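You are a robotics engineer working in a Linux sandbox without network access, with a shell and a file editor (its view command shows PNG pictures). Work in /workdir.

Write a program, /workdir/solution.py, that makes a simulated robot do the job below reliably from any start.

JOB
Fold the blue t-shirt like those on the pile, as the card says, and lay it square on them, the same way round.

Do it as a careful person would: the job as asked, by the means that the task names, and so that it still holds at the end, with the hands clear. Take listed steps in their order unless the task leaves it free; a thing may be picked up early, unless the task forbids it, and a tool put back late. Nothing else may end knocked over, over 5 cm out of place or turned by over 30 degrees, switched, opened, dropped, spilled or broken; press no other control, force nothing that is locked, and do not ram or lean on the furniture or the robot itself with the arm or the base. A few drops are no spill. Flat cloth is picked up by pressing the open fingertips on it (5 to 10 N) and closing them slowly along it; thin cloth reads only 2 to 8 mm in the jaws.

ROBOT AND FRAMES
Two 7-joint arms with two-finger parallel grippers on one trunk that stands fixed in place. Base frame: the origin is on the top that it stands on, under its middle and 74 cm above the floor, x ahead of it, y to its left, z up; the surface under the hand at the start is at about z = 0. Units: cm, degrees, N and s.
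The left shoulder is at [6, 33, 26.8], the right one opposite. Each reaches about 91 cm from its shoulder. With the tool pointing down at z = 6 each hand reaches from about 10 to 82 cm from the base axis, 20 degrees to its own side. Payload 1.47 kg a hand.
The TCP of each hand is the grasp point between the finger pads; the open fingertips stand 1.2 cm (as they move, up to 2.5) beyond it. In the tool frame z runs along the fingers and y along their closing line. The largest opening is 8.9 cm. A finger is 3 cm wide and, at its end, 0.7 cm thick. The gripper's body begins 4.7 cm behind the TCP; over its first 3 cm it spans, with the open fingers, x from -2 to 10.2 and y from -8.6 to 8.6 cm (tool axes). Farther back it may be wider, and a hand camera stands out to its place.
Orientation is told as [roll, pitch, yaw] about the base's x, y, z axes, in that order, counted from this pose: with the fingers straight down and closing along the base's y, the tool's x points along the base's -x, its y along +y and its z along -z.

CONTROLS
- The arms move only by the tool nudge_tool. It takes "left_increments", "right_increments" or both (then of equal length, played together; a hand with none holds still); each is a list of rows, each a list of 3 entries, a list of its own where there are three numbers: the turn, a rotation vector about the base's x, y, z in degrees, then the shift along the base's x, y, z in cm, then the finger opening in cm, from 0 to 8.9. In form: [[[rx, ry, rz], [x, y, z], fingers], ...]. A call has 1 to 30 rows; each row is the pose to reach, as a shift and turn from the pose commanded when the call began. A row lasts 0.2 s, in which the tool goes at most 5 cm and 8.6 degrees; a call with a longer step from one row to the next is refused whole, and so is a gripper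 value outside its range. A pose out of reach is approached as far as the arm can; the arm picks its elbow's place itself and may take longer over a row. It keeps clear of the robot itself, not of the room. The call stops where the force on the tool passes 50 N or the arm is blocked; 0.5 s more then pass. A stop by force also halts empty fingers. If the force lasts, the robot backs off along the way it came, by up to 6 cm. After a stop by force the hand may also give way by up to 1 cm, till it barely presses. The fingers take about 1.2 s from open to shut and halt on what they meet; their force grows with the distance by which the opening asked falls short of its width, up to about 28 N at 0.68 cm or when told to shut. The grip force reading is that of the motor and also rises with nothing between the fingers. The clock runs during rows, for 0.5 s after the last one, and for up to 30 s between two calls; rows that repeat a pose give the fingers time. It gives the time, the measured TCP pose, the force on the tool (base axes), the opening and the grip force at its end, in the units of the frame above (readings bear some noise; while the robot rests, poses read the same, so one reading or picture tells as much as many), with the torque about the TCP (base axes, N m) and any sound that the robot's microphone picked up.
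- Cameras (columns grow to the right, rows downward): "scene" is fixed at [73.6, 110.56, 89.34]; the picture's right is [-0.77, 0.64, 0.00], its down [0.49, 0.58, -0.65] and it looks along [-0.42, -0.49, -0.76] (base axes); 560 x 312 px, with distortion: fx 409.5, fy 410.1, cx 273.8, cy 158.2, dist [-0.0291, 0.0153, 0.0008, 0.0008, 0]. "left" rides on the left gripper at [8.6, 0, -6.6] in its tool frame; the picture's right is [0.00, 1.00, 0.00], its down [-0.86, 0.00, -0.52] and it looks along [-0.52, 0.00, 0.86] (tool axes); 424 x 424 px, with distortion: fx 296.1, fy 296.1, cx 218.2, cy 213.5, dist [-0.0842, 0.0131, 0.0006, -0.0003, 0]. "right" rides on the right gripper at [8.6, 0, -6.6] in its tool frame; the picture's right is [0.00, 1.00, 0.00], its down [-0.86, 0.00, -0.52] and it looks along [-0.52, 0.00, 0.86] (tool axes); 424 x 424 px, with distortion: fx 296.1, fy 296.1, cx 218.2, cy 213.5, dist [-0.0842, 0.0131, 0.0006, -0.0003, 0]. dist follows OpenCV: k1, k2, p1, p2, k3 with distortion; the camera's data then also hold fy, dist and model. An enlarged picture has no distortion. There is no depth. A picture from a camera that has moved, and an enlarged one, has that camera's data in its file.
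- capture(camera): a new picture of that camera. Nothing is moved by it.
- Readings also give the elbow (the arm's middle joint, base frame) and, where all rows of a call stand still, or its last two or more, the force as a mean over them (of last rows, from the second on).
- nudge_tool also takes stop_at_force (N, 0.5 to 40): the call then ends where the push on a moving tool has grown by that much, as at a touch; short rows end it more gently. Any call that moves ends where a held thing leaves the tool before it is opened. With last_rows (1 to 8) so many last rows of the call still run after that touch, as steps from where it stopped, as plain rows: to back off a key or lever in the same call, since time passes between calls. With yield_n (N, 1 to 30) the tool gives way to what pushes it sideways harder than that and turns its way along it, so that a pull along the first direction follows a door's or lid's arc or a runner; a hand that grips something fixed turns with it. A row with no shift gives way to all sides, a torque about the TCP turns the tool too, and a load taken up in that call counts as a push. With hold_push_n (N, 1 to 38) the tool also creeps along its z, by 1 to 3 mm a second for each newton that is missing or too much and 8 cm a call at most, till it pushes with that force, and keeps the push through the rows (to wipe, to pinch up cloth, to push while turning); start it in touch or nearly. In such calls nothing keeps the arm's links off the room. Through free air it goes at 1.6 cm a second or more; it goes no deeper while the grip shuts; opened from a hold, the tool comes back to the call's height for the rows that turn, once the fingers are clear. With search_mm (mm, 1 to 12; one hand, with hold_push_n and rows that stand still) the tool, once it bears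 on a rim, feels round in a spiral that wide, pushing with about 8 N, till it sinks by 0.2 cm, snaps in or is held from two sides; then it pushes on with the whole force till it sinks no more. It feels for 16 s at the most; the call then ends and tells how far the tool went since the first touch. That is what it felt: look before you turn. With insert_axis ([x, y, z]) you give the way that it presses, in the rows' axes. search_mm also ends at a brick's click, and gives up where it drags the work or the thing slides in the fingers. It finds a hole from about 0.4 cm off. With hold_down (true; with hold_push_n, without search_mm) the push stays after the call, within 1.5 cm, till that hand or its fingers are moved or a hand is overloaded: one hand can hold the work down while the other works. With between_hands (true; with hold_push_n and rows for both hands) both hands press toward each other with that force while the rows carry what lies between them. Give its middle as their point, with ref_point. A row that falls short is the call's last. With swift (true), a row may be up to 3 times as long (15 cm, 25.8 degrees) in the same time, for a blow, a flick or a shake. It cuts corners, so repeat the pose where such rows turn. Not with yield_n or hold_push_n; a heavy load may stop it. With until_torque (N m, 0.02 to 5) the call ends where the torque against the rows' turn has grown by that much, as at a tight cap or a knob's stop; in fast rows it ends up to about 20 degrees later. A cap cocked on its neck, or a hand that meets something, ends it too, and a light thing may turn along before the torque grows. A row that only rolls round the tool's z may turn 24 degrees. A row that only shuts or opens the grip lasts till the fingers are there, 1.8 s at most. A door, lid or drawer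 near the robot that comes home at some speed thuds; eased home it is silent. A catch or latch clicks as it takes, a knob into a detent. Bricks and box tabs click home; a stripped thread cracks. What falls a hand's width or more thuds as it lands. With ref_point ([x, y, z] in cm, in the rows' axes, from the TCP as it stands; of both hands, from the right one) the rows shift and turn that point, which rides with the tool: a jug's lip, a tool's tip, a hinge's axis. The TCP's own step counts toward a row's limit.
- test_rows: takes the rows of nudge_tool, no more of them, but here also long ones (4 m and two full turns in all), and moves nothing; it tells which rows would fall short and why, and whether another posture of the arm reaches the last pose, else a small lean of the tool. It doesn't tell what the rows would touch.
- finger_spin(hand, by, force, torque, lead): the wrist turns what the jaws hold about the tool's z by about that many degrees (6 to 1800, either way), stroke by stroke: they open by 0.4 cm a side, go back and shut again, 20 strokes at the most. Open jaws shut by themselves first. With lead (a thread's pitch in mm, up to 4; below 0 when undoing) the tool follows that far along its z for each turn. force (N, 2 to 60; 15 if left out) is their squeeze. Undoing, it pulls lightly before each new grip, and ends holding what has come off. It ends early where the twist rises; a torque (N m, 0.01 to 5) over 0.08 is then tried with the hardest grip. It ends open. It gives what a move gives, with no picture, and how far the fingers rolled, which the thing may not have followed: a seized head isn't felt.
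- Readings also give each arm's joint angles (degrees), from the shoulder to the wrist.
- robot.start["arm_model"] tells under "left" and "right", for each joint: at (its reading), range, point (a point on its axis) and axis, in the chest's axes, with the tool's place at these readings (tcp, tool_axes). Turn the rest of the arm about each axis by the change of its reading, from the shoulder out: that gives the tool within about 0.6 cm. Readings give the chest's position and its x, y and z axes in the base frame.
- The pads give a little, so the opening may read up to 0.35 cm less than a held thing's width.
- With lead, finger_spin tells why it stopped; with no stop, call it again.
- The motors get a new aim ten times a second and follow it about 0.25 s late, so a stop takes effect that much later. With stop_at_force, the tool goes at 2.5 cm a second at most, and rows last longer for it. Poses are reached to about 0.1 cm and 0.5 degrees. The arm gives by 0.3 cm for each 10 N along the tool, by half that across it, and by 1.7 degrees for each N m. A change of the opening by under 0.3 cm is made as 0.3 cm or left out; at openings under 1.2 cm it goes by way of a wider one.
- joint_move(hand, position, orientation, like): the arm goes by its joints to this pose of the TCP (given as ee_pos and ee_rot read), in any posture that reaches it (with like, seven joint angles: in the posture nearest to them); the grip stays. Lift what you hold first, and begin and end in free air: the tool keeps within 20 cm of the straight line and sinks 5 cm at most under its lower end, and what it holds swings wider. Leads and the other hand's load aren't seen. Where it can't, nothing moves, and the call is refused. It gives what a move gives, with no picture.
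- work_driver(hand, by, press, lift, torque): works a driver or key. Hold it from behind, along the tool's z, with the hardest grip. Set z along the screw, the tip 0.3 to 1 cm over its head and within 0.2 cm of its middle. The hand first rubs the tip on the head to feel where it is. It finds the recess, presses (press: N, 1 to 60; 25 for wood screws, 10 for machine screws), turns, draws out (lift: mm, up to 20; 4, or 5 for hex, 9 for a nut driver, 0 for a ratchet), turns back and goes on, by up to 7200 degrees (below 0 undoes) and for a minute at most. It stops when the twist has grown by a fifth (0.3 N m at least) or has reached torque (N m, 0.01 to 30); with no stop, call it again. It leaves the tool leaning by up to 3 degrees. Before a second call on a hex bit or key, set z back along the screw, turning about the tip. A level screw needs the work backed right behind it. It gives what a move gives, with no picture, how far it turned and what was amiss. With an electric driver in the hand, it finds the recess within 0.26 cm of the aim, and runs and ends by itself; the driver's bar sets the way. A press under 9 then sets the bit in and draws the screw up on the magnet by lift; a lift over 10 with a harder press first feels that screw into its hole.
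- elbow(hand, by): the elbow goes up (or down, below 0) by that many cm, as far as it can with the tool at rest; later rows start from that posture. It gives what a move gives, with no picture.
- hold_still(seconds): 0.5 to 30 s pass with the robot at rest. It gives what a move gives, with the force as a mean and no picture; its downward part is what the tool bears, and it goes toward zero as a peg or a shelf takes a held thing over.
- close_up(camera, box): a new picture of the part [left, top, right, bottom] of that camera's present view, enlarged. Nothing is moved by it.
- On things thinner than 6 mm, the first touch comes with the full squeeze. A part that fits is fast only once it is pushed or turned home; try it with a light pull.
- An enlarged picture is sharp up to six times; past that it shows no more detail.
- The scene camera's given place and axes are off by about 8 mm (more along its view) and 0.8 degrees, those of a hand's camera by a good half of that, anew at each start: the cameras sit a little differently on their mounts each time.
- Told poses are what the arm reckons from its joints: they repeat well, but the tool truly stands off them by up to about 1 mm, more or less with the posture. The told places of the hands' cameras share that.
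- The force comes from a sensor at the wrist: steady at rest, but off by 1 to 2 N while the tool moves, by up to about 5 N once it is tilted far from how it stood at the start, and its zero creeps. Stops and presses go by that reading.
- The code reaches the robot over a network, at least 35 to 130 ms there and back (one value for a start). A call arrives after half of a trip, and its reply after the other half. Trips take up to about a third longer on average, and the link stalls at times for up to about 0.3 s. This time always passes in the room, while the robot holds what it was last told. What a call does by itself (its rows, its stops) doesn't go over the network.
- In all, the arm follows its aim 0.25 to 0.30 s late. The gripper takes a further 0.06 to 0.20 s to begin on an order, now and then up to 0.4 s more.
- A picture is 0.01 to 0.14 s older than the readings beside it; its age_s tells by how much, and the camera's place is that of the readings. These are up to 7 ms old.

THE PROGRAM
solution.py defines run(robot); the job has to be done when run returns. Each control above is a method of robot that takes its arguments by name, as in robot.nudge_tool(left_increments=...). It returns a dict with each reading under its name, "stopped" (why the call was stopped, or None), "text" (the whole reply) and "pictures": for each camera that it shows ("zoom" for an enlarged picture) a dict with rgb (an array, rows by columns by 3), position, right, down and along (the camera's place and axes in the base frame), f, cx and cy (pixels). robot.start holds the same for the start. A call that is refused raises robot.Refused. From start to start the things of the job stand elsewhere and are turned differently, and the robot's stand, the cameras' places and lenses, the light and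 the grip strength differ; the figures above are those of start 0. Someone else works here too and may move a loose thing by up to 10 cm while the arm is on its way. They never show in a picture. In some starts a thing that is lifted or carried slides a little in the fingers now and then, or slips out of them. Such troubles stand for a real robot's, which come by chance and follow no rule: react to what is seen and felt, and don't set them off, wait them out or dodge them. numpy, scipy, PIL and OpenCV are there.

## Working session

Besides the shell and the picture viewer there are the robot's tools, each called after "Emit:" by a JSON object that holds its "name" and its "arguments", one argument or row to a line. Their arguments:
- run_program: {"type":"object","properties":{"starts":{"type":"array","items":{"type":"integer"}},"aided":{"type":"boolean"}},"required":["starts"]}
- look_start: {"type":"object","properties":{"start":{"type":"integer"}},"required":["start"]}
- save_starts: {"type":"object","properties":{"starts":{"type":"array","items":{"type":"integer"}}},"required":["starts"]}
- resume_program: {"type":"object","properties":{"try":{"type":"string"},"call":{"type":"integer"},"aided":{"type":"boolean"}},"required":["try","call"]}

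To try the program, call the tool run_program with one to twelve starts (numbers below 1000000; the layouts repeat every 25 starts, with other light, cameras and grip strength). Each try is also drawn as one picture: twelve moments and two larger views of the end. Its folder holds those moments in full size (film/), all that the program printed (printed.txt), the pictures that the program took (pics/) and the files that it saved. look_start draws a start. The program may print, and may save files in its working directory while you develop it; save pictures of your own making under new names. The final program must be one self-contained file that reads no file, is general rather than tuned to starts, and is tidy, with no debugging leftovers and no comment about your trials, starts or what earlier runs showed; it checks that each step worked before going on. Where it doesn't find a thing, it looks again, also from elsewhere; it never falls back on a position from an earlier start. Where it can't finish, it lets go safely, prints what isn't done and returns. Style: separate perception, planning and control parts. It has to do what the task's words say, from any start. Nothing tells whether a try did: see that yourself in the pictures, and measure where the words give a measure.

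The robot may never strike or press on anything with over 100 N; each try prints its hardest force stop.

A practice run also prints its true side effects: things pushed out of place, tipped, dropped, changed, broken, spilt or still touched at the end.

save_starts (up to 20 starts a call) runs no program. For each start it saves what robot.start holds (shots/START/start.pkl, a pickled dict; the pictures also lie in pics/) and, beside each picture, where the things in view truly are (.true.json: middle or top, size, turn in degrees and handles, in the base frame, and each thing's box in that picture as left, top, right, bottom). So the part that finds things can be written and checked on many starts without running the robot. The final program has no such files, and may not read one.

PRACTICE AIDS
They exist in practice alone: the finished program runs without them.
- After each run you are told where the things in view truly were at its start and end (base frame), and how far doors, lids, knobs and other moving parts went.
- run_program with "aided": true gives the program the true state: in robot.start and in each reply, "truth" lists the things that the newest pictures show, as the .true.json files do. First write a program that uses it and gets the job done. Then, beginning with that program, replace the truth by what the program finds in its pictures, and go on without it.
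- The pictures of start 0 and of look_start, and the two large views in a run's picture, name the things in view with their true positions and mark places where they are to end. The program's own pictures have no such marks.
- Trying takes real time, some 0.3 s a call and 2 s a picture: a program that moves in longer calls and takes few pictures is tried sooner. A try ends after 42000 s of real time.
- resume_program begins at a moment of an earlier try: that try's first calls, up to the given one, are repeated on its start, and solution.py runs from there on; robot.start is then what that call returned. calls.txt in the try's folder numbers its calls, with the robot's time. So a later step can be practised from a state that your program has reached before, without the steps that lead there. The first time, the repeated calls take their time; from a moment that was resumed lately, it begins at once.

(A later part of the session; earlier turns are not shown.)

```bash
cd /workdir; sed -n 1,420p src/e_job.py
```

```text
class Job:
    """The steps of the job, each checked before the next."""

    def __init__(self, robot):
        self.arms = Arms(robot)
        self.site = None
        self.outline = None
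        self.on_pile = False
        self.pile_under_top = Placement([0, 0], 0)

    # -- looking

    def survey(self):
        """Find the pile, the table's edge and its end; two views of the pile tell how the camera sits."""
        arms = self.arms
        arms.swing("right", Aim([36, -40, 35], 0, WIDE, 0))
        for spot, yaw in (([37, 40], 15), ([25, 58], 15), ([45, 25], 0), ([40, 55], -30)):
            arms.swing("left", Aim(at(spot, 58), yaw, WIDE, -31 * heading(yaw)))
            pile = find_pile(arms.picture("left")) or find_pile(arms.picture("scene"))
            if pile is None:
                continue
            sightings = []
            for turn in (120, 0):
                self.go({"left": Site.lookout(pile.outer(PRINT_ON_PILE), 56, pile.angle + turn)})
                sightings.append(find_pile(arms.picture("left"), pile.origin))
            if all(sightings):
                shift = (sightings[0].origin - sightings[1].origin) @ pile.axes.T
                bias = np.linalg.solve(Placement([0, 0], 120).axes.T - np.eye(2), shift)
                arms.camera_bias["left"] = bias * (np.linalg.norm(bias) < 2)
            picture = arms.picture("left")
            pile = find_pile(picture, pile.origin)
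            edge = pile and find_edge(picture, pile, (17, 45), (-50, 25))
            if edge:
                break
        else:
            raise Trouble("the pile and the table's edge were not found")
        room = free_run(picture, Placement(pile.origin, edge.angle + 90), (21, 50))
        frame = Placement([0, 0], edge.angle)
        pile = Placement(frame.inner(pile.origin), pile.angle - edge.angle)
        arms.set_frame(edge.angle)
        self.site = Site(frame.inner(edge.origin)[0], pile.origin[1] + room, pile, arms.shoulders)

    def view_from(self, lookout, hand="left"):
        """A picture of that hand's camera. The other hand makes way unless it holds the shirt."""
        arms, idle = self.arms, other(hand)
        self.send({hand: lookout} if arms.holds(idle) else {hand: lookout, idle: self.site.rest(idle)})
        if distance(arms.tip(hand), lookout.tip) > 8:
            raise Trouble(f"the {hand} hand has no room to look")
        return arms.picture(hand)

    def look(self, height=0.5, lookout=None, hand="left"):
        """The shirt's outline on the bare table."""
        site = self.site
        picture = self.view_from(lookout or site.overview(hand), hand)
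        self.outline = TopView(picture, site.edge, (site.bed.origin[1] - 35, site.pile_start - 0.4), height).cloth()
        return self.outline

    def look_at_heap(self):
        """A near view of the shirt, wherever it lies on the table. If no hand sees it there, it may be on the pile."""
        self.on_pile = False
        for hand in HANDS:
            with suppress(Trouble):
                heap = self.look(hand=hand).points.mean(0)
                return self.look(0.5, Site.lookout([self.site.edge - 22, heap[1]], 46))
        self.on_pile = True
        raise Trouble("the shirt is not in view")

    def look_at_pile(self, expected):
        for shift, height in ((0, 50), (-18, 58), (12, 58)):
            top = find_pile(self.view_from(Site.lookout(expected + [0, shift], height)), expected)
            if top:
                self.site.pile = Placement(top.outer(self.pile_under_top.origin), top.angle + self.pile_under_top.angle)
                return self.site.pile
        raise Trouble("the pile is not in view")

    def look_at_stack(self, height):
        site = self.site
        picture = self.view_from(Site.lookout(site.pile.origin, 52))
        return TopView(picture, site.edge + 3, site.pile.origin[1] + np.array([-26, 26]), height).cloth()

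    # -- handling

    def go(self, *stations):
        stopped = self.arms.move(*stations)
        if stopped:
            raise Trouble(stopped)

    def send(self, aims):
        """Take empty hands to aims in free air; by their joints if the straight way is barred or contorts an arm."""
        arms = self.arms
        arms.move(aims)
        for hand, aim in aims.items():
            if arms.contorted(hand) or distance(arms.tip(hand), aim.tip) > 4:
                arms.relax(hand, aim)

    def carry(self, *stations):
        self.go(*stations)
        for hand in HANDS:
            if self.arms.aims[hand].opening == 0 and not self.arms.holds(hand):
                raise Trouble(f"the {hand} hand has no cloth in it")

    def touch(self, grips, force, approach=14.0):
        arms = self.arms
        grips = {hand: arms.levelled(hand, grip) for hand, grip in grips.items()}
        self.go({hand: Aim(grip.tip + approach * UP).after(grip) for hand, grip in grips.items()},
                {hand: Aim(grip.tip + 2.2 * UP) for hand, grip in grips.items()})
        for hand, grip in grips.items():
            if distance(arms.tip(hand)[:2], grip.tip[:2]) > 1.5:
                raise Trouble(f"the {hand} hand does not get there")
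            arms.move({hand: Aim(at(grip.tip, -1.5)), "speed": 2.5}, stop_at_force=force)

    def pinch(self, grips, wanted=both(0.0, 0.0)):
        """Pinch up cloth; a hand that gets none, or less than the wanted thickness, tries again farther in."""
        arms = self.arms
        for approach, share in ((14.0, 1.0), (4.0, 0.9), (4.0, 0.6)):
            self.touch(grips, 5.0, approach)
            self.go({hand: Aim(arms.aims[hand].tip - 0.19 * UP) for hand in grips},
                    {hand: Aim(opening=0) for hand in grips})
            grips = {hand: Aim(grip.tip + at(self.outline.inward(grip.tip[:2]), 0)).after(grip)
                     for hand, grip in grips.items() if not arms.holds(hand, max(0.15, share * wanted[hand]))}
            if not grips:
                return
            self.go({hand: Aim(arms.aims[hand].tip + 0.5 * UP, opening=grip.opening) for hand, grip in grips.items()})
        raise Trouble("the fingers get no hold of the cloth")

    def held_spots(self, frame):
        return {hand: frame.inner(self.arms.tip(hand)[:2]) for hand in HANDS}

    def release(self, wipes):
        """Let go, stroking the pinched edge flat on the way out."""
        ends = {hand: self.arms.aims[hand].tip + at(wipe, 0) for hand, wipe in wipes.items()}
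        ends = {hand: at(end, max(end[2], self.site.floor(end) + 1.5)) for hand, end in ends.items()}
        self.go({hand: Aim(opening=2.5) for hand in ends},
                {**{hand: Aim(end) for hand, end in ends.items()}, "speed": 8.0},
                {hand: Aim(end + 12 * UP) for hand, end in ends.items()})

    def slide(self, hand, places, spot):
        """Press two fingertips on that spot of a flat thing and slide it from the first place through the others."""
        arms, start = self.arms, places[0]
        self.touch({hand: Aim(self.site.above(start.outer(spot), 0), start.angle + 90, WIDE, 0)}, 3.5)
        yaw, height = arms.aims[hand].yaw, arms.tip(hand)[2]
        aims = [Aim(at(place.outer(spot), height), yaw + place.angle - start.angle) for place in places[1:]]
        arms.move({"rows": 11}, *[{hand: aim, "speed": 11.0, "rows": 4} for aim in aims], hold_push_n=7.0)
        lifted = {hand: Aim(at(arms.tip(hand), 14))}
        if arms.move(lifted):
            self.go(lifted)

    def hoist(self, hand, xy):
        """Lift the shirt clear of the table and the pile, and take it over that spot."""
        self.on_pile = False
        self.arms.move({hand: Aim(at(self.arms.tip(hand), 62), lean=0)})
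        self.arms.move({hand: Aim(at(xy, 72))}, {"rows": 3})

    def put_down(self):
        """Lay whatever the hands still hold on the bare table, and take them away."""
        arms, spot = self.arms, self.site.free_spot()
        holding = arms.holding()
        if len(holding) == 2:
            arms.move({hand: Aim(at(arms.tip(hand), 40)) for hand in HANDS},
                      both(Aim(at(spot + [0, 16], 40), lean=0), Aim(at(spot - [0, 16], 40), lean=0)))
        for hand in HANDS:
            if hand not in holding[:1]:
                self.withdraw(hand)
        for hand in holding[:1]:
            self.hoist(hand, spot - [0, 12])
            arms.move({hand: Aim(at(spot, 44))}, {hand: Aim(at(spot + [0, 12], 6))})
            self.withdraw(hand)

    def withdraw(self, hand):
        tip = self.arms.tip(hand)
        self.arms.move({hand: Aim(at(tip, max(tip[2], self.site.floor(tip) + 1)), opening=4.0)},
                       {hand: Aim(at(tip, max(tip[2], 25)))})
        self.send({hand: self.site.rest(hand)})

    def take_from_pile(self):
        """Take hold of a shirt that lies badly on the pile: by what hangs over most, or else by its chest."""
        site = self.site
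        self.put_down()
        self.outline = self.look_at_stack(PILE_TOP)
        overhang = (abs(site.pile.inner(self.outline.rim)) - PILE_HALF).max(1)
        spot = self.outline.rim[overhang.argmax()]
        spot = spot + 2 * self.outline.inward(spot) if overhang.max() > 8 else site.pile.outer([-12, 0])
        hand = "right" if site.reaches("right", spot + [0, 8]) else "left"
        self.send({other(hand): site.rest(other(hand))})
        self.pinch({hand: site.grip(hand, spot, site.pile.angle + 90, 4.5)})

    # -- making room

    def slide_pile(self, goal):
        pile = self.look_at_pile(self.site.pile.origin)
        for _ in range(4):
            if distance(pile.origin, goal.origin) < 1.6:
                return
            self.slide("left", [pile, goal], [-0.5, -3])
            pile = self.look_at_pile(goal.origin)
        raise Trouble("the pile does not slide")

    def push_pile_home(self):
        """With the fingertips against the lowest shirt's side, so that the top one is left as it lies."""
        site = self.site
        for _ in range(6):
            if distance(site.pile.origin, site.home.origin) < 2.8:
                return
            side, shift = next_push(site)
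            behind = unit(side)
            start = site.pile.origin + side + 4.7 * behind
            end = start - 4 * behind + shift
            self.go({"left": Aim(at(start, 16), 45 + wrap(bearing(side) - 45, 180), WIDE, 15 * behind)},
                    {"left": Aim(at(start, -0.5)), "speed": 12.0}, {"left": Aim(at(end, -0.5)), "speed": 8.0},
                    {"left": Aim(at(end + 3 * behind, 0))}, {"left": Aim(at(end + 3 * behind, 14))})
            self.look_at_pile(site.pile.origin + shift)
        raise Trouble("pushing does not get it there")

    # -- opening the heap

    def take_heap(self):
        """The right hand takes a loose end of the shirt; if it gets no hold, the next best one."""
        missed = []
        for _ in range(4):
            corner = loose_end(self.look_at_heap(), self.site, missed)
            with suppress(Trouble):
                return self.take_end(corner)
            missed.append(corner.origin)
            self.put_down()
        raise Trouble("the fingers get no hold of the shirt")

    def take_end(self, corner):
        """The right hand takes a corner; the left one fetches it first if it lies too far off."""
        site = self.site
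        if not site.reaches("right", corner.outer([-2, 0])):
            spot = np.array([site.edge - 18, site.clearing[1] - 12])
            self.send({"right": site.rest("right")})
            self.pinch({"left": site.corner_grip("left", corner)})
            self.carry({"left": Aim(at(corner.origin, 20))}, {"left": Aim(at(spot + [0, 8], 30))},
                       {"left": Aim(at(spot, 2))})
            self.release({"left": (0, -3)})
            corner = min(self.look().corners(), key=lambda found: distance(found.origin, spot))
        self.go({"left": site.rest("left")})
        self.pinch({"right": site.corner_grip("right", corner)})

    def take_tail(self, holder):
        """The shirt hangs out from that hand and trails on the table; the other one takes its far end.

        If too little trails, the shirt is held by its middle; then it is laid down and taken up by that end."""
        site = self.site
        for _ in range(4):
            start, end = site.trail(holder)
            free, way, tip = other(holder), np.sign(start[1] - end[1]), self.arms.tip(holder)
            self.carry({holder: Aim(at((tip[:2] + start) / 2, max(tip[2], 22)))})
            self.carry({free: site.rest(free)}, {holder: Aim(at(start, 80), 90, lean=0)},
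                       {"rows": 4}, {holder: Aim(at(end, 48)), "speed": 18})
            tail = tail_end(self.look(hand=free), way)
            if way * (tail.origin[1] - end[1]) > 12:
                return self.pinch({free: site.corner_grip(free, tail)})
            self.carry({free: site.rest(free)}, {holder: Aim(at(start, 56))}, {"rows": 3},
                       {holder: Aim(at(0.85 * start + 0.15 * end, 34))}, {holder: Aim(at(end, 5)), "speed": 18})
            self.withdraw(holder)
            self.take_end(tail_end(self.look(), way))
            holder = "right"
        raise Trouble("the shirt does not hang out")

    def spread(self, slack=None):
        """Raise both held points and draw them gently apart. Gives the length of cloth between them."""
        arms, site = self.arms, self.site
        self.carry({hand: Aim(at(arms.tip(hand), max(arms.tip(hand)[2], 16))) for hand in HANDS},
                   holding_up(site, slack or np.clip(distance(arms.tip("left"), arms.tip("right")), 40, 56)))
        arms.move({**holding_up(site, 80), "speed": 2.5}, stop_at_force=2.0)
        if len(arms.holding()) < 2:
            raise Trouble("the shirt slipped out while it was spread")
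        return distance(arms.tip("left"), arms.tip("right"))

    def drape(self, span, slack):
        """Lay what hangs between the hands on the table. The right hand lets go and looks."""
        self.carry(*draping_path(self.site, span, slack))
        self.release({"right": (0, -2)})
        if span < 51:
            self.carry({"left": Aim(self.arms.aims["left"].tip + [0, 56 - span, 6])})
        return Drape(self.look(hand="right"), self.site.edge - DRAPE_INSET, span, slack)

    def regrip(self, drape):
        """Take hold of two better points of the draped shirt. Gives the slack that the next drape needs."""
        grip = self.site.corner_grip
        if drape.reach < 11 and drape.slack > SLACK["bunched"]:
            self.pinch({"right": grip("right", drape.dropped)})
            return max(drape.slack - 20, SLACK["bunched"])
        if drape.right_sleeve and not drape.hem:
            self.pinch({"right": grip("right", drape.lowest)})
            return SLACK["sleeves"]
        self.release({"left": (0, 0)})
        if drape.hem and drape.span > 58:
            self.pinch(both(grip("left", drape.hem[1], 90), grip("right", drape.dropped)))
            return SLACK["diagonal"]
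        if drape.hem:
            self.pinch(both(grip("left", drape.hem[1], 90), grip("right", drape.hem[0], 90)))
            return SLACK["hem"]
        if drape.left_sleeve:
            self.pinch(both(grip("left", drape.lowest), grip("right", drape.dropped)))
            return SLACK["sleeves"]
        if drape.lopsided() and drape.slack != SLACK["hem"]:
            self.pinch({"right": grip("right", drape.dropped)})
            self.carry({"right": Aim(self.arms.aims["right"].tip + [7, -4, 12])})
            self.pinch({"left": grip("left", drape.lowest)})
            return SLACK["hem"]
        self.take_end(drape.lowest)
        self.take_tail("right")
        return SLACK["anyhow"]

    def take_by_side(self):
        """From any two points, regrip till the right hand has a shoulder and the left the very corner of the hem.

        Under both sleeves hangs the whole hem, and under the hem the collar. Under a sleeve and the opposite
        hem corner hangs the other sleeve, with its shoulder and the collar."""
        slack = SLACK["anyhow"]
        for _ in range(10):
            self.mind_time()
            span = self.spread()
            drape = self.drape(span, min(slack, SLACK["diagonal"]) if span > 76.5 else slack)
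            shirt = drape.left_sleeve if drape.slack == SLACK["diagonal"] else drape.collar
            if shirt:
                self.pinch({"right": Aim(at(shirt.outer(SHOULDER_GRIP), 0), shirt.angle + 90, 3.5, 0)})
                return self.spread()
            slack = self.regrip(drape)
        raise Trouble("the shirt does not come untangled")

    def lay_out(self, span, overreach):
        """Draw the shirt onto the table; the side that lies beyond the hands comes to lie on top."""
        self.carry(*laying_path(self.site, span, overreach))
        self.release({"left": (2.5 if overreach else -1.5, 0), "right": (-1.5, 0)})
        shirt = OpenShirt(self.look(), self.site.bed)
        if shirt.miss > 2.5 or shirt.skew > 8:
            raise Trouble("the shirt does not lie open")
        return shirt

    def turn_over(self, shirt, overreach):
        """Lift the open shirt by its outer side and lay it out on its other face."""
        ends = outer_ends(shirt, overreach)
        self.pinch(both(self.site.grip("left", ends["left"], shirt.angle, 4.0),
                        self.site.grip("right", ends["right"], shirt.angle)), both(0.0 if overreach else 0.365, 0.0))
        self.carry({hand: Aim(at(end - [4, 0], 16)) for hand, end in ends.items()},
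                   {hand: Aim(at(end - [4, 0], 44)) for hand, end in ends.items()})
        length = distance(*ends.values())
        return self.lay_out(max(min(self.spread(length) - 1, 63.5), length + 0.5), overreach)

    def open_out(self):
        """Bring the shirt to lie open, back up, with its inner side and sleeve folded in.

        Held by the hem's corner, front and back hang together; only the last turn is made on the fold line."""
        shirt = self.lay_out(min(self.take_by_side() - 1, 63), CORNER_OVERREACH)
        for _ in range(3):
            front_up = shirt.outline.shows_print()
            shirt = self.turn_over(shirt, 0.0 if front_up else CORNER_OVERREACH)
            if front_up and not shirt.lies_true():
                break
            if front_up and not shirt.outline.shows_print():
                return shirt
        raise Trouble("the shirt does not come to lie flat on its front")

    # -- folding

    def fold_outer_side(self, shirt):
        """Turn the outer side in by its hem corner and its sleeve's root; that draws the sleeve onto the table.

        The left hand keeps the hem corner in place till the sleeve is folded in as well."""
        site = self.site
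        grips = {"left": site.grip("left", shirt.corner - [1.7, 1.8] @ shirt.axes, shirt.angle),
                 "right": site.grip("right", shirt.outer([22.5, 12]), shirt.angle)}
        if min(shirt.inner(grip.tip[:2])[0] for grip in grips.values()) < FOLD_HALF + 4:
            raise Trouble("the outer side does not lie on the table")
        folds = {"left": STRIP_WIDTH - shirt.outline.extent(shirt, 180, -60) + 1.1,
                 "right": 0.75 * STRIP_WIDTH - 0.5 * shirt.outline.extent(shirt, 180, -12) + 2.6}
        self.pinch(grips)
        self.carry(*turning_over(shirt, self.held_spots(shirt), folds))
        self.release({"right": -2 * shirt.axes[0]})
        outline = self.look(1.0, hand="right")
        self.fold_outer_sleeve(shirt, outline)
        surplus = outline.extent(shirt, 0, 61) + outline.extent(shirt, 180, -61) - STRIP_WIDTH
        if surplus > 1:
            shift = at(min(1.5 * surplus, 6) * shirt.axes[0], 0)
            self.carry({"left": Aim(self.arms.aims["left"].tip - shift), "speed": 8.0})
        self.release({"left": -2.5 * shirt.axes[0]})
        return Strip(self.look(1.0), site.bed)

    def fold_outer_sleeve(self, shirt, outline):
        """Roll what sticks out of the sleeve over onto the back."""
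        site = self.site
        shirt = Placement(find_collar(outline, site.bed, (-10, 9))[0].origin, shirt.angle)
        reach, down = find_sleeve_tip(outline, shirt, site.edge)
        if reach > FOLD_HALF + 2:
            self.pinch({"right": site.grip("right", shirt.outer([reach - 1.6, down]), shirt.angle)})
            self.carry(*rolling_over(shirt, self.held_spots(shirt)["right"], reach))
            self.release({"right": -4.5 * shirt.axes[0]})

    def take_shoulders(self, strip):
        """Pinch the strip at both shoulders. So near the robot, each arm first needs its usual posture."""
        grips = {hand: Aim(at(strip.outer(spot), 0), strip.angle, 3.8, 0)
                 for hand, spot in shoulder_spots(self.site, strip).items()}
        self.arms.relax("left", Aim(at(strip.outer([0, 12]), 30), strip.angle, WIDE, 0))
        self.go({"left": Aim(grips["left"].tip + 14 * UP).after(grips["left"])})
        self.arms.relax("right", Aim(at(strip.outer([16, 12]), 30), strip.angle, WIDE, 0))
        self.pinch(grips, both(0.25, 0.25))

    def fold_across(self, strip):
        """Carry the shoulders over to the hem, so that the hem ends up behind and the front on top."""
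        arms, site = self.arms, self.site
        widths = strip.sides(range(8, 62, 3)).sum(1)
        if widths.max() > 31.3 or widths.min() < 25:
            raise Trouble("the sides are not folded in evenly")
        flat = arms.picture("scene")
        self.take_shoulders(strip)
        start = Placement((arms.tip("left") + arms.tip("right"))[:2] / 2, strip.angle)
        across, down = strip.inner(start.origin)
        travel = 2 * (FOLD_LENGTH - down) - FOLD_LOSS
        line = folding_line(site, strip, start.origin, travel)
        self.carry(*drawing_back(start, line, self.held_spots(start)))

        trailing = strip.inner(line.origin)[1] + np.array([37, 50])
        drift = strip.middle(np.arange(*trailing, 2)) + sideways_shift(flat, arms.picture("scene"), strip, trailing)
        landing = strip.outer([across - strip.middle([7]) + 0.4 * drift - 0.4, trailing.mean()])
```

```bash
cd /workdir; sed -n 420,546p src/e_job.py; sed -n 100,235p src/c_plan.py
```

```text
        landing = strip.outer([across - strip.middle([7]) + 0.4 * drift - 0.4, trailing.mean()])
        line = Placement(line.origin, bearing(landing - line.origin) - 90)
        self.carry(*carrying_over(site, line, self.held_spots(line), travel))
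        self.release({hand: 5 * line.axes[1] for hand in HANDS})

    def finish_parcel(self):
        """Stroke the collar out if it still lies turned back, and measure the folded shirt."""
        parcel = place = Parcel(self.look(1.5))
        for height in (1.9, 1.3):
            if not parcel.shows_collar():
                self.go(*stroking_collar(parcel, height))
                parcel = Parcel(self.look(1.5))
            if distance(parcel.origin, place.origin) > 5:
                self.slide("left", [parcel, place], [3, 0])
                parcel = Parcel(self.look(1.5))
        if not parcel.shows_collar() or abs(parcel.size - FOLDED_SIZE).max() > 2.2 or parcel.bulge() > 1.45:
            raise Trouble("the shirt is not folded neatly and to size")
        return parcel

    # -- putting it on the pile

    def turn_round(self, parcel):
        """Slide the folded shirt to its stand, turning it the way round of the pile."""
        stand = self.site.stand
        for _ in range(4):
            self.go({"left": self.site.rest("left")})
            self.arms.relax("right", Aim(at(parcel.origin, 18), parcel.angle + 90, WIDE, 0))
            self.slide("right", turning_path(self.site, parcel, stand), [3, -2])
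            parcel = Parcel(self.look(1.5, Site.lookout(stand.origin, 48)))
            if abs(wrap(stand.angle - parcel.angle)) < 7 and distance(stand.origin, parcel.origin) < 2.5:
                return parcel
        raise Trouble("the folded shirt did not turn")

    def stack(self, parcel):
        """Tow the folded shirt up onto the pile by both ends of the side next to it, with all layers in the grip."""
        pile = self.site.pile
        hem = 2 * parcel.size[0] - HEM_CORNER[1] + 2
        lengthwise = {"left": min(hem + 4.0, 12.5) - parcel.size[0] / 2, "right": parcel.size[0] / 2 - 2.6}
        spots = {hand: np.array([x, parcel.outline.extent(parcel, 90, -x) - 1.9]) for hand, x in lengthwise.items()}
        self.pinch({hand: Aim(at(parcel.outer(spot), 0.8), parcel.angle, 4.5, 8 * parcel.axes[1])
                    for hand, spot in spots.items()}, both(0.65, 0.5))
        self.on_pile = True
        self.carry(*towing(parcel, pile, self.held_spots(parcel)))
        self.release({hand: 1.5 * pile.axes[1] for hand in HANDS})

    def check_stack(self, parcel, bare_pile):
        pile = self.site.pile
        stack = self.look_at_stack(PILE_TOP + 1.0)
        overhang = (abs(pile.inner(stack.rim)) - PILE_HALF).max()
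        if max(overhang, parcel.edge_miss(parcel.placed_on(bare_pile, stack), pile)) > 2.3:
            raise Trouble("the shirt does not lie square on the pile")
        top = self.look_at_pile(pile.origin)
        self.pile_under_top = Placement(top.inner(pile.origin), pile.angle - top.angle)
        self.site.pile = pile

    # -- the whole job

    def pick_up(self):
        """Take the shirt by two ends, with the pile out of the way. A hand that has the shirt keeps it if it can."""
        arms, site = self.arms, self.site
        with suppress(Trouble):
            if self.on_pile and not arms.holding():
                self.take_from_pile()
            parked = distance(site.pile.origin, site.parking.origin) < 2 and not self.on_pile
            if arms.holding() == ["right"] or arms.holding() == ["left"] and parked:
                holder = arms.holding()[0]
                self.withdraw(other(holder))
                if not parked:
                    self.hoist(holder, site.stand.origin - [0, 4])
                    self.carry({holder: Aim(at(arms.tip(holder), 48))})
                    self.slide_pile(site.parking)
                return self.take_tail(holder)
        self.put_down()
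        self.slide_pile(site.parking)
        self.take_heap()
        self.take_tail("right")

    def attempt(self):
        site = self.site
        self.pick_up()
        self.fold_across(self.fold_outer_side(self.open_out()))
        parcel = self.turn_round(self.finish_parcel())
        self.slide_pile(site.loading(parcel))
        bare_pile = self.look_at_stack(PILE_TOP)
        self.stack(parcel)
        self.check_stack(parcel, bare_pile)

    def mind_time(self):
        if self.arms.state["clock"] > TIME_LIMIT:
            raise TimeUp("time is up")

    def fold_and_stack(self):
        """Whenever a step fails, the shirt is taken up and opened out anew."""
        for count in range(ATTEMPTS):
            self.mind_time()
            try:
                return self.attempt()
            except Trouble as trouble:
                print(f"Attempt {count + 1} failed: {trouble}.")
        raise Trouble("no attempt worked")

    def tidy_up(self):
        """Let go of everything, bring the pile back to its place and take the hands away."""
        if self.arms.holding():
            self.put_down()
        try:
            if self.on_pile:
                self.push_pile_home()
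            else:
                self.slide_pile(self.site.home)
        finally:
            for hand in HANDS:
                self.withdraw(hand)


def run(robot):
    job = Job(robot)
    try:
        job.survey()
        job.fold_and_stack()
    except (Trouble, TimeUp) as reason:
        print(f"Not done: the shirt does not lie neatly folded on the pile ({reason}).")
    try:
        if job.site:
            job.tidy_up()
    except Trouble as reason:
        print(f"Not done: the pile may not be back in its place ({reason}).")

    @staticmethod
    def loading(parcel):
        """Where the pile has to be for a folded shirt that lies there."""
        return Placement(parcel.outer([0, LOADING_GAP]), parcel.angle)

    @property
    def pile_start(self):
        return self.pile.outer(PILE_HALF * [[1, -1], [-1, -1]])[:, 1].min()

    def trail(self, hand):
        """Where that hand lifts the shirt clear of the table, and where it goes from there to lay the tail out."""
        if hand == "right":
            return self.clearing, self.clearing + TAIL_DRAG
        start = self.clearing - [0, 14]
        return start, start + TAIL_DRAG * [1, -1]

    def free_spot(self):
        """Where there is room to put the shirt down."""
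        return np.array([self.edge - 21, min(self.clearing[1] - 5, self.pile_start - 19)])

    def floor(self, xy):
        """The highest thing that fingers can meet there."""
        return PILE_TOP if (abs(self.pile.inner(xy[:2])) - PILE_HALF).max() < 2.0 else 0.0

    def above(self, xy, height):
        return at(xy, self.floor(xy) + height)

    def rest(self, hand):
        """Where a hand waits, out of the other's way."""
        x, y = self.shoulders[hand]
        tip = [x + 22, y + 42, 46] if hand == "left" else [x + 31, min(y + 4, self.stand.origin[1] - 26), 35]
        return Aim(tip, 45, WIDE, 0)

    @staticmethod
    def lookout(xy, height, yaw=0.0):
        """Where the left hand's camera looks down on that spot."""
        return Aim(at(xy, height), yaw, WIDE, -18 * heading(yaw))

    def overview(self, hand):
        """Where that hand's camera sees all of the open shirt."""
        if hand == "left":
            return Aim([self.edge - 21, self.bed.origin[1] + 40, 56], 0, WIDE, [-18, 7])
        return Aim([self.edge - 21, self.bed.origin[1] + 22, 52], 0, WIDE, [-18, -14])

    def grip(self, hand, xy, closing, opening=3.5):
        """A pinch on the table with the fingers closing along that bearing and the camera away from the arm."""
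        xy = np.array([min(xy[0], self.edge - 1.7 - abs(heading(closing)[0])), xy[1]])
        outward = bearing(xy - self.shoulders[hand]) - (20 if hand == "right" else 0)
        return Aim(self.above(xy, 0), outward + wrap(closing + 90 - outward, 180), opening, 0)

    def corner_grip(self, hand, corner, closing=None):
        """A pinch just inside that corner, or as much farther in as the robot's mast demands."""
        spot = min((corner.outer([-inset, 0]) for inset in np.arange(1.9, 7, 0.5)),
                   key=lambda xy: excess(MAST_ROOM - 1 - distance(xy, self.mast)))
        return self.grip(hand, spot, corner.angle if closing is None else closing, 4.0)

    def reaches(self, hand, xy):
        return distance(xy, self.shoulders[hand]) < ARM_REACH


def loose_end(outline, site, missed):
    """The corner of a heap that most likely is an end of the shirt: sharp and far out.

    It should be easy for the right hand to take, and not one of the spots where that has failed."""
    def cost(corner):
        spot = corner.origin
        awkward = [spot[0] > site.edge - 1, site.crowding("right", spot) > 3]
        awkward += [distance(spot, xy) < 4 for xy in missed]
        return (corner.width - 2 * distance(spot, outline.points.mean(0)) - 0.5 * spot[0] + 100 * sum(awkward)
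                + 40 * (not site.reaches("right", spot)))

    return min(outline.corners(3.0), key=cost)


def tail_end(outline, way):
    """The corner that trails farthest that way; of two that lie about as far, the one farther in on the table."""
    corners = outline.corners()
    farthest = max(corners, key=lambda corner: way * corner.origin[1])
    rivals = [corner for corner in corners if way * (farthest.origin[1] - corner.origin[1]) < 9 and corner.width < 135]
    return min(rivals + [farthest], key=lambda corner: corner.origin[0])


def holding_up(site, width):
    """The hands that far apart, high before the table's edge."""
    middle = np.array([site.edge + 3, site.bed.origin[1] + 39, 56])
    return both(Aim(middle + [0, width / 2, 0], 90, lean=0), Aim(middle - [0, width / 2, 0], 90, lean=0))


def draping_path(site, span, slack):
    """What hangs between the hands comes to lie with its lowest part outermost and that much of its top in folds."""
    right = min((np.array([site.edge - DRAPE_INSET, site.bed.origin[1] + y]) for y in range(5, 9)),
                key=lambda xy: excess(MAST_ROOM + 2.5 - distance(xy, site.mast)))
    left = right + [0, span - 1.5]
    outset = np.array([24, 0, 44]) + excess(29 - slack) * np.array([1, 0, -1])
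    back = [0.4 * excess(slack - 30), 0]
    return [both(Aim(at(left, 0) + outset), Aim(at(right, 0) + outset)),
            both(Aim(at(left, slack)), Aim(at(right, slack)), speed=16),
            both(Aim(site.above(left + back, 5)), Aim(at(right + back, 3)))]


def laying_path(site, span, overreach):
    """Held by a shoulder and the hem, the shirt hangs out before the table and is then drawn onto it over the edge.

    The overreach is how much farther out from the shirt's middle the hem is held; that part is laid back over it."""
    def held(x, z, hem=(0.0, 1.0), lean=0.0, **pace):
        y = site.bed.origin[1] + SHOULDER_GRIP[1]
        out, rise = overreach * np.array(hem)
        return both(Aim([x + out, y + np.sqrt(span ** 2 - out ** 2 - rise ** 2), z + rise], 90, lean=[lean, 0]),
                    Aim([x, y, z], 90, lean=0), **pace)

    fold = site.bed.origin[0] - FOLD_HALF + 1.5
    path = [held(site.edge + 8, 50), {"rows": 3}, held(site.edge + 7, 22), held(site.edge + 4, 5),
            held(fold + 8, 4.5, (0, 1.4), 8, speed=15), held(fold, 2.0, (0, 1.8), 14, speed=12)]
    if overreach:
        arc = (((0, 1), 14), ((0.6, 0.6), 7), ((0.85, 0.1), 0))
        path += [held(fold, 1.8, hem, lean, speed=12) for hem, lean in arc]
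    return path


def outer_ends(shirt, overreach):
    """Just inside the shoulder on the outer fold line, and just inside the hem that far beyond the line."""
    across = shirt.hem.inner(shirt.corner)[1] + HEM_CORNER[0] - FOLD_GRIP - overreach
    return both(shirt.hem.outer([shirt.outline.extent(shirt.hem, 0, across) - 1.9, across]),
                shirt.collar.outer([FOLD_GRIP, 1.9 - shirt.outline.extent(shirt.collar, -90, FOLD_GRIP)]))


def turning_over(shirt, spots, folds):
    """Arcs that take the held spots of the shirt over its outer fold line."""
    path = []
    for angle in (50, 90, 130, 180):
        station = {"speed": 15.0, "rows": 3}
        for hand, (across, down) in spots.items():
            flap = (across - folds[hand] - 0.8) * heading(angle)
            station[hand] = Aim(at(shirt.outer([folds[hand] + 0.8 + flap[0], down]), max(2.2, 0.9 * flap[1] + 0.7)))
        path.append(station)
```

```bash
cd /workdir; cat src/b_sight.py; sed -n 1,22p src/a_base.py; sed -n 84,102p src/c_plan.py
```

```text
def disc(radius):
    return cv2.getStructuringElement(cv2.MORPH_ELLIPSE, (2 * radius + 1, 2 * radius + 1))


class TopView:
    """What a picture shows of a stretch of the table, as seen from straight above."""

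    STEP = 0.25

    def __init__(self, picture, edge, stretch, height):
        self.xy = lattice((edge - 52, edge + 2), stretch, self.STEP)
        self.rgb = picture.colours(raised(self.xy, height))

    def cloth(self):
        """The largest blue thing."""
        blue = is_blue(self.rgb)
        if blue.any():
            blue = ndimage.binary_opening(blue & (self.rgb[..., 2] > 0.4 * np.median(self.rgb[blue, 2])), disc(1))
        labels, count = ndimage.label(ndimage.binary_closing(blue | is_yellow(self.rgb), disc(2)))
        sizes = np.bincount(labels.ravel())[1:]
        if count == 0 or sizes.max() * self.STEP ** 2 < 100:
            raise Trouble("the shirt is not in view")
        return Outline(self, ndimage.binary_fill_holes(labels == 1 + sizes.argmax()))


class Outline:
    """The shape of the shirt on the table."""

    def __init__(self, view, mask):
        self.view, self.mask = view, mask
        self.points = view.xy[mask]
        self.rim = view.xy[mask & ~ndimage.binary_erosion(mask)]
        self.depths = view.STEP * (ndimage.distance_transform_edt(mask) - ndimage.distance_transform_edt(~mask))

    def shows_print(self):
        """Whether any of the chest print shows; a folded sleeve may cover most of it."""
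        return (is_printed(self.view.rgb, self.mask) & (self.depths > 3)).sum() * self.view.STEP ** 2 > 2.5

    def chest_print(self):
        for mark in find_prints(self.view.rgb, self.view.xy, self.view.STEP):
            if self.depth([mark.origin])[0] > 5:
                return mark
        raise Trouble("the folded shirt does not show its front")

    def depth(self, points):
        """How far points lie inside the outline; below zero outside."""
        index = (np.asarray(points, float) - self.view.xy[0, 0]) / self.view.STEP
        return ndimage.map_coordinates(self.depths, np.moveaxis(index, -1, 0), order=1, mode="nearest")

    def inward(self, xy):
        """The way from that spot into the cloth."""
        nearest = np.argsort(np.linalg.norm(self.points - xy, axis=1))[:1200]
        return unit(self.points[nearest].mean(0) - xy)

    def corners(self, radius=4.5):
        """Points of the outline that stick out."""
        contours = cv2.findContours(self.mask.astype(np.uint8), cv2.RETR_EXTERNAL, cv2.CHAIN_APPROX_NONE)[0]
        columns, rows = max(contours, key=len)[:, 0].T
        window = disc(int(radius / self.view.STEP)).astype(np.float32)
        fills = cv2.filter2D(self.mask.astype(np.float32), -1, window / window.sum(),
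                             borderType=cv2.BORDER_CONSTANT)[rows, columns]
        found = []
        for index in np.argsort(fills):
            point = self.view.xy[rows[index], columns[index]]
            if found and fills[index] > 0.42:
                break
            if all(np.linalg.norm(point - other.origin) > radius for other in found):
                behind = self.points[np.linalg.norm(self.points - point, axis=1) < radius].mean(0)
                found.append(Corner(point, bearing(point - behind), 360 * fills[index]))
        return found

    def reach(self, frame, outward, span):
        """For lines side by side, how far the shirt reaches from the frame's origin in that direction."""
        grid = lattice((-10, 80), span, 0.25)
        inside = self.depth(frame.turned(outward).outer(grid)) > 0
        return grid[0, :, 1], np.where(inside, grid[..., 0], grid[0, 0, 0]).max(0)

    def extent(self, frame, outward, line):
        return float(np.median(self.reach(frame, outward, (line - 1, line + 1))[1]))

    def side(self, frame, outward, span):
        """The straight side in that direction: origin on it, x pointing away from the shirt."""
        slope, offset, count = robust_line(*self.reach(frame, outward, span), tolerance=0.8)
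        if count == 0:
            raise Trouble("the shirt has no straight side there")
        looking = frame.turned(outward)
        return Placement(looking.outer([offset, 0]), looking.angle - np.degrees(np.arctan(slope)))


class Corner(Placement):
    """A corner of the shirt's outline, with x pointing outward; its width is an angle."""

    def __init__(self, origin, angle, width):
        super().__init__(origin, angle)
        self.width = width


def along(line, spacing=1.0):
    lengths = np.concatenate([[0], np.cumsum(np.linalg.norm(np.diff(line, axis=0), axis=1))])
    steps = np.arange(0, lengths[-1], spacing)
    return np.stack([np.interp(steps, lengths, line[:, 0]), np.interp(steps, lengths, line[:, 1])], -1)


def find_hem(outline, beyond):
    """The two corners of a straight side as long as the hem that lies along the table, past that x."""
    corners = [corner for corner in outline.corners() if corner.origin[0] > beyond]
    pairs = [(a, b) for a in corners for b in corners
             if 38.5 < distance(a.origin, b.origin) < 52 and abs(bearing(b.origin - a.origin) - 90) < 25
             and abs(outline.depth(along(np.array([a.origin, b.origin])))).max() < 3.5]
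    return min(pairs, key=lambda pair: pair[0].width + pair[1].width, default=None)


def find_sleeve(outline, tip, side):
    """Place of the shirt if that corner is a sleeve's tip, with the shoulder and the collar lying flat behind it.

    The side is 1 for a sleeve that points to the left along the table, and -1 for one that points to the right."""
    line = SHOULDER_LINE[1:] * [side, 1]
    seam = (SLEEVE_TIP - SHOULDER) * [side, 1]
    ring = tip + np.linalg.norm(seam) * heading(-side * np.arange(75.0, 135.0, 0.5)).T
    turn = Placement([0, 0], bearing(tip - ring[(outline.depth(ring) > 0).argmax()]) - bearing(seam))
    shirt = Placement(tip - turn.outer(line[-1]), turn.angle)
    return shirt if abs(outline.depth(shirt.outer(along(line)))).max() < 2.5 else None


def find_collar(outline, guess, widths):
    """Place of the shirt by its collar and shoulders, which show that far to either side, and the worst miss."""
    marks = np.concatenate([along(SHOULDER_LINE)[:0:-1] * [-1, 1], along(SHOULDER_LINE)])
    marks = marks[(marks[:, 0] > widths[0]) & (marks[:, 0] < widths[1])]

    def best_at(angle, origins):
        misses = abs(outline.depth(origins[:, None] + Placement([0, 0], angle).outer(marks)))
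        costs = np.minimum(misses, 1.5).mean(1)
        return costs.min(), Placement(origins[costs.argmin()], angle), misses[costs.argmin()].max()

    for reach, turn in ((10.0, 16.0), (1.0, 2.0)):
        origins = guess.origin + lattice((-reach, reach), (-reach, reach), reach / 16).reshape(-1, 2)
        _, guess, miss = min((best_at(guess.angle + offset, origins) for offset in np.linspace(-turn, turn, 17)),
                             key=lambda found: found[0])
    return guess, float(miss)


def find_sleeve_tip(outline, shirt, edge):
    """How far out and down the outer sleeve's tip lies. If it overhangs the edge, its width there tells how far."""
    points = shirt.inner(outline.points)
    points = points[points[:, 1] < 24]
    reach = points[:, 0].max()
    cap = points[points[:, 0] > reach - 3.0, 1]
    overhangs = shirt.outer([reach, cap.mean()])[0] > edge + 0.5
    return reach + overhangs * np.clip(np.ptp(cap) / 2 - 3.0, 0, 3), cap.mean()


def sideways_shift(before, after, strip, stretch):
    """How far that stretch of the strip has moved across between two pictures of a fixed camera; 0 if it is hidden."""
    grid = lattice((-24, 24), stretch, 0.2)
    half = len(grid) // 2

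    def sides(picture):
        bare = ~ndimage.binary_closing(is_blue(picture.colours(raised(strip.outer(grid), 0.7))), np.ones((9, 1)))
        return 0.2 * np.array([-bare[half::-1].argmax(0), bare[half:].argmax(0)])

    first, second = sides(before), sides(after)
    inner, outer = second - first
    shown = (abs(outer - inner) < 2.2) & (abs(first[1] - first[0] - 2 * FOLD_HALF) < 4)
    return float(np.median((inner + outer)[shown]) / 2) if shown.mean() > 0.2 else 0.0


class Drape:
    """What shows of the shirt after the hands have laid it down from that far apart, on the line at that x."""

    def __init__(self, outline, line, span, slack):
        corners = outline.corners()
        self.span, self.slack = span, slack
        self.lowest = max(corners, key=lambda corner: corner.origin[0] - 0.1 * corner.width)
        self.dropped = min(corners, key=lambda corner: corner.origin[1] + 2 * excess(corner.origin[0] - line - 10))
        self.reach = self.lowest.origin[0] - line
        self.hem = self.collar = self.left_sleeve = self.right_sleeve = None
        if self.reach < 13:
            return
        self.hem = find_hem(outline, line + 10)
        if self.reach + slack > 49.5 or slack == SLACK["diagonal"]:
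            self.right_sleeve = find_sleeve(outline, self.lowest.origin, -1)
            self.left_sleeve = find_sleeve(outline, self.lowest.origin, 1) if span > 52 else None
        if slack == SLACK["hem"] and span < 51 and not self.hem:
            middle = Placement([line, outline.points[outline.points[:, 0] > line + 10, 1].mean()], 0)
            guess = Placement(middle.outer([outline.extent(middle, 0, 0), 0]), 90)
            collar, miss = find_collar(outline, guess, (-12, 17))
            self.collar = collar if miss < 1.5 else None

    def lopsided(self):
        """Whether the lowest corner lies toward the dropped end, as the second corner of the hem does by the first."""
        return 13 < self.lowest.origin[1] - self.dropped.origin[1] < 0.46 * self.span


class OpenShirt(Placement):
    """The shirt with its inner side folded in: origin in the middle of the collar, y toward the middle of the hem."""

    def __init__(self, outline, bed):
        self.outline = outline
        self.collar, self.miss = find_collar(outline, bed, (-11, 18))
        self.hem = outline.side(bed, 90, (-16, 4))
        outwardness = bed.inner(outline.points).sum(1)
        self.corner = outline.points[outwardness > outwardness.max() - 0.5].mean(0)
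        super().__init__(self.collar.origin, bearing(self.corner - self.collar.origin) - bearing(HEM_CORNER))
        self.skew = distance(self.inner(self.corner), HEM_CORNER)

    def lies_true(self):
        """Whether the hem and all of the inner fold lie where they should."""
        inner = [self.outline.extent(self, 180, -down) for down in range(8, 62, 4)]
        square = self.skew < 4 and abs(self.hem.angle - 90 - self.angle) < 3.5
        return square and FOLD_HALF - 2 < min(inner) and max(inner) < FOLD_HALF + 1.6


class Strip(Placement):
    """The shirt with both sides folded in: origin in the middle of the collar, y toward the middle of the hem."""

    def __init__(self, outline, bed):
        self.outline = outline
        self.collar, self.miss = find_collar(outline, bed, (-10, 9))
        down = bed.inner(outline.points)[:, 1]
        self.hem = outline.points[abs(down - down.max() + 8) < 3].mean(0)
        super().__init__(self.collar.origin, bearing(self.hem - self.collar.origin) - 90)

    def sides(self, downs):
        """How far the inner and the outer side lie from the middle line, that far down from the collar."""
        return np.array([[self.outline.extent(self, 180, -down), self.outline.extent(self, 0, down)] for down in downs])

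    def middle(self, downs):
        return np.diff(self.sides(downs)).mean() / 2


class Parcel(Placement):
    """The folded shirt: origin in its middle, x from the collar to the fold."""

    def __init__(self, outline):
        mark = outline.chest_print()

        def box(frame):
            return np.percentile(frame.inner(outline.rim), [0.5, 99.5], axis=0)

        def misfit(frame):
            return np.percentile(abs(frame.inner(outline.rim)[:, None] - box(frame)).min((1, 2)), 65)

        frame = min((mark.turned(turn) for turn in np.arange(-10, 10, 0.5)), key=misfit)
        low, high = box(frame)
        super().__init__(frame.outer((low + high) / 2), frame.angle)
        self.size = high - low
        self.outline = outline
        self.mark = Placement(self.inner(mark.origin), mark.angle - self.angle)

    def shows_collar(self):
        """Whether both points of the collar lie as far from the chest print as on a flat shirt."""
        chest = Placement(self.outer(self.mark.origin), self.angle + self.mark.angle)
        return min(self.outline.reach(chest, 180, span)[1].max() for span in ((-9, -5), (5, 9))) > PRINT_DEPTH - 2.5

    def bulge(self):
        """By how much any part sticks out beyond the general line of its side, or the hem from under the shoulders."""
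        reaches = [self.outline.reach(self, outward, (-half, half))[1]
                   for outward, half in ((0, 12), (90, 14), (-90, 14))]
        bulges = [np.percentile(reach, 96) - np.median(reach) for reach in reaches]
        for side in (1, -1):
            shoulder, *hem = [self.outline.extent(self, 90 * side, side * (self.size[0] / 2 - down))
                              for down in (4.6, 10, 12)]
            bulges.append(max(hem) - shoulder)
        return max(bulges)

    def placed_on(self, pile, stack):
        """Where it lies in the outline of the stack, which it makes up together with that of the pile."""
        mark = stack.chest_print()
        turn = Placement([0, 0], mark.angle - self.mark.angle)
        guess = np.array([*(mark.origin - turn.outer(self.mark.origin)), turn.angle])

        def misses(change):
            pose = guess + change
            own = self.outline.depth(self.outer(Placement(pose[:2], pose[2]).inner(stack.rim)))
            return np.append(np.maximum(own, pile.depth(stack.rim)), change * [2.0, 2.0, 0.5])

        pose = guess + optimize.least_squares(misses, np.zeros(3), loss="soft_l1").x
        return Placement(pose[:2], pose[2])

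    def edge_miss(self, place, pile):
        """How far its edges lie from those of the pile at the most, if it lies in that place."""
        signs = np.array([[1, 1], [1, -1], [-1, -1], [-1, 1]])
        return max(abs(pile.inner(place.outer(signs * shares * self.size / 2)) - signs * PILE_HALF)[:, axis].max()
                   for axis, shares in enumerate(([1, 0.7], [0.7, 1])))
from contextlib import suppress

import cv2
import numpy as np
from scipy import ndimage, optimize
from scipy.spatial.transform import Rotation

HANDS = ("left", "right")
UP = np.array([0.0, 0.0, 1.0])
PILE_TOP = 3.9
PILE_HALF = np.array([18.3, 14.3])
PRINT_ON_PILE = np.array([2.1, -0.3])

# The open shirt: x across it from its middle line, y from the collar to the hem.
SHOULDER = np.array([13.7, 3.1])
SLEEVE_TIP = np.array([36.7, 15.0])
HEM_CORNER = np.array([23.7, 67.5])
SHOULDER_LINE = np.array([[0, 1.8], [4.0, 1.4], [7.7, 0.0], [10.0, 1.8], SHOULDER, [22.0, 5.9], SLEEVE_TIP])
PRINT_DEPTH = 19.0
SHOULDER_GRIP = np.array([15.0, 5.6])
FOLD_HALF = 14.2
FOLD_GRIP = 15.2

    def plan_stand(self):
        """Where the folded shirt lies ready, so that both hands can draw it onto the pile beside it."""
        def cost(stand):
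            pile = self.loading(stand)
            stretch = excess(distance(pile.outer([15.5, 12]), self.shoulders["right"]) - 76)
            rubbing = (self.rubbing(stand.outer([[-18, 8], [-18, -8], [-15, -14.5], [18, -14.5]]))
                       + self.rubbing(pile.outer([[-19.5, -14], [-19.5, 30]])))
            crowding = (self.crowding("right", stand.outer([3, -4])) + self.crowding("left", stand.outer([-9, 12]))
                        + self.crowding("left", pile.outer([-7, 12])))
            shift = pile.origin - self.home.origin
            return (stretch + 4 * (rubbing + crowding + excess(0.7 - shift[0])) + 0.5 * excess(shift[0] - 2)
                    + 0.1 * abs(shift[1]) + 0.15 * abs(pile.angle - self.home.angle))

        return min((Placement([self.edge - inset, y], angle) for inset in np.arange(18.5, 25)
                    for y in range(-20, 25) for angle in (0, 3, 6)), key=cost)

    @staticmethod
    def loading(parcel):
```

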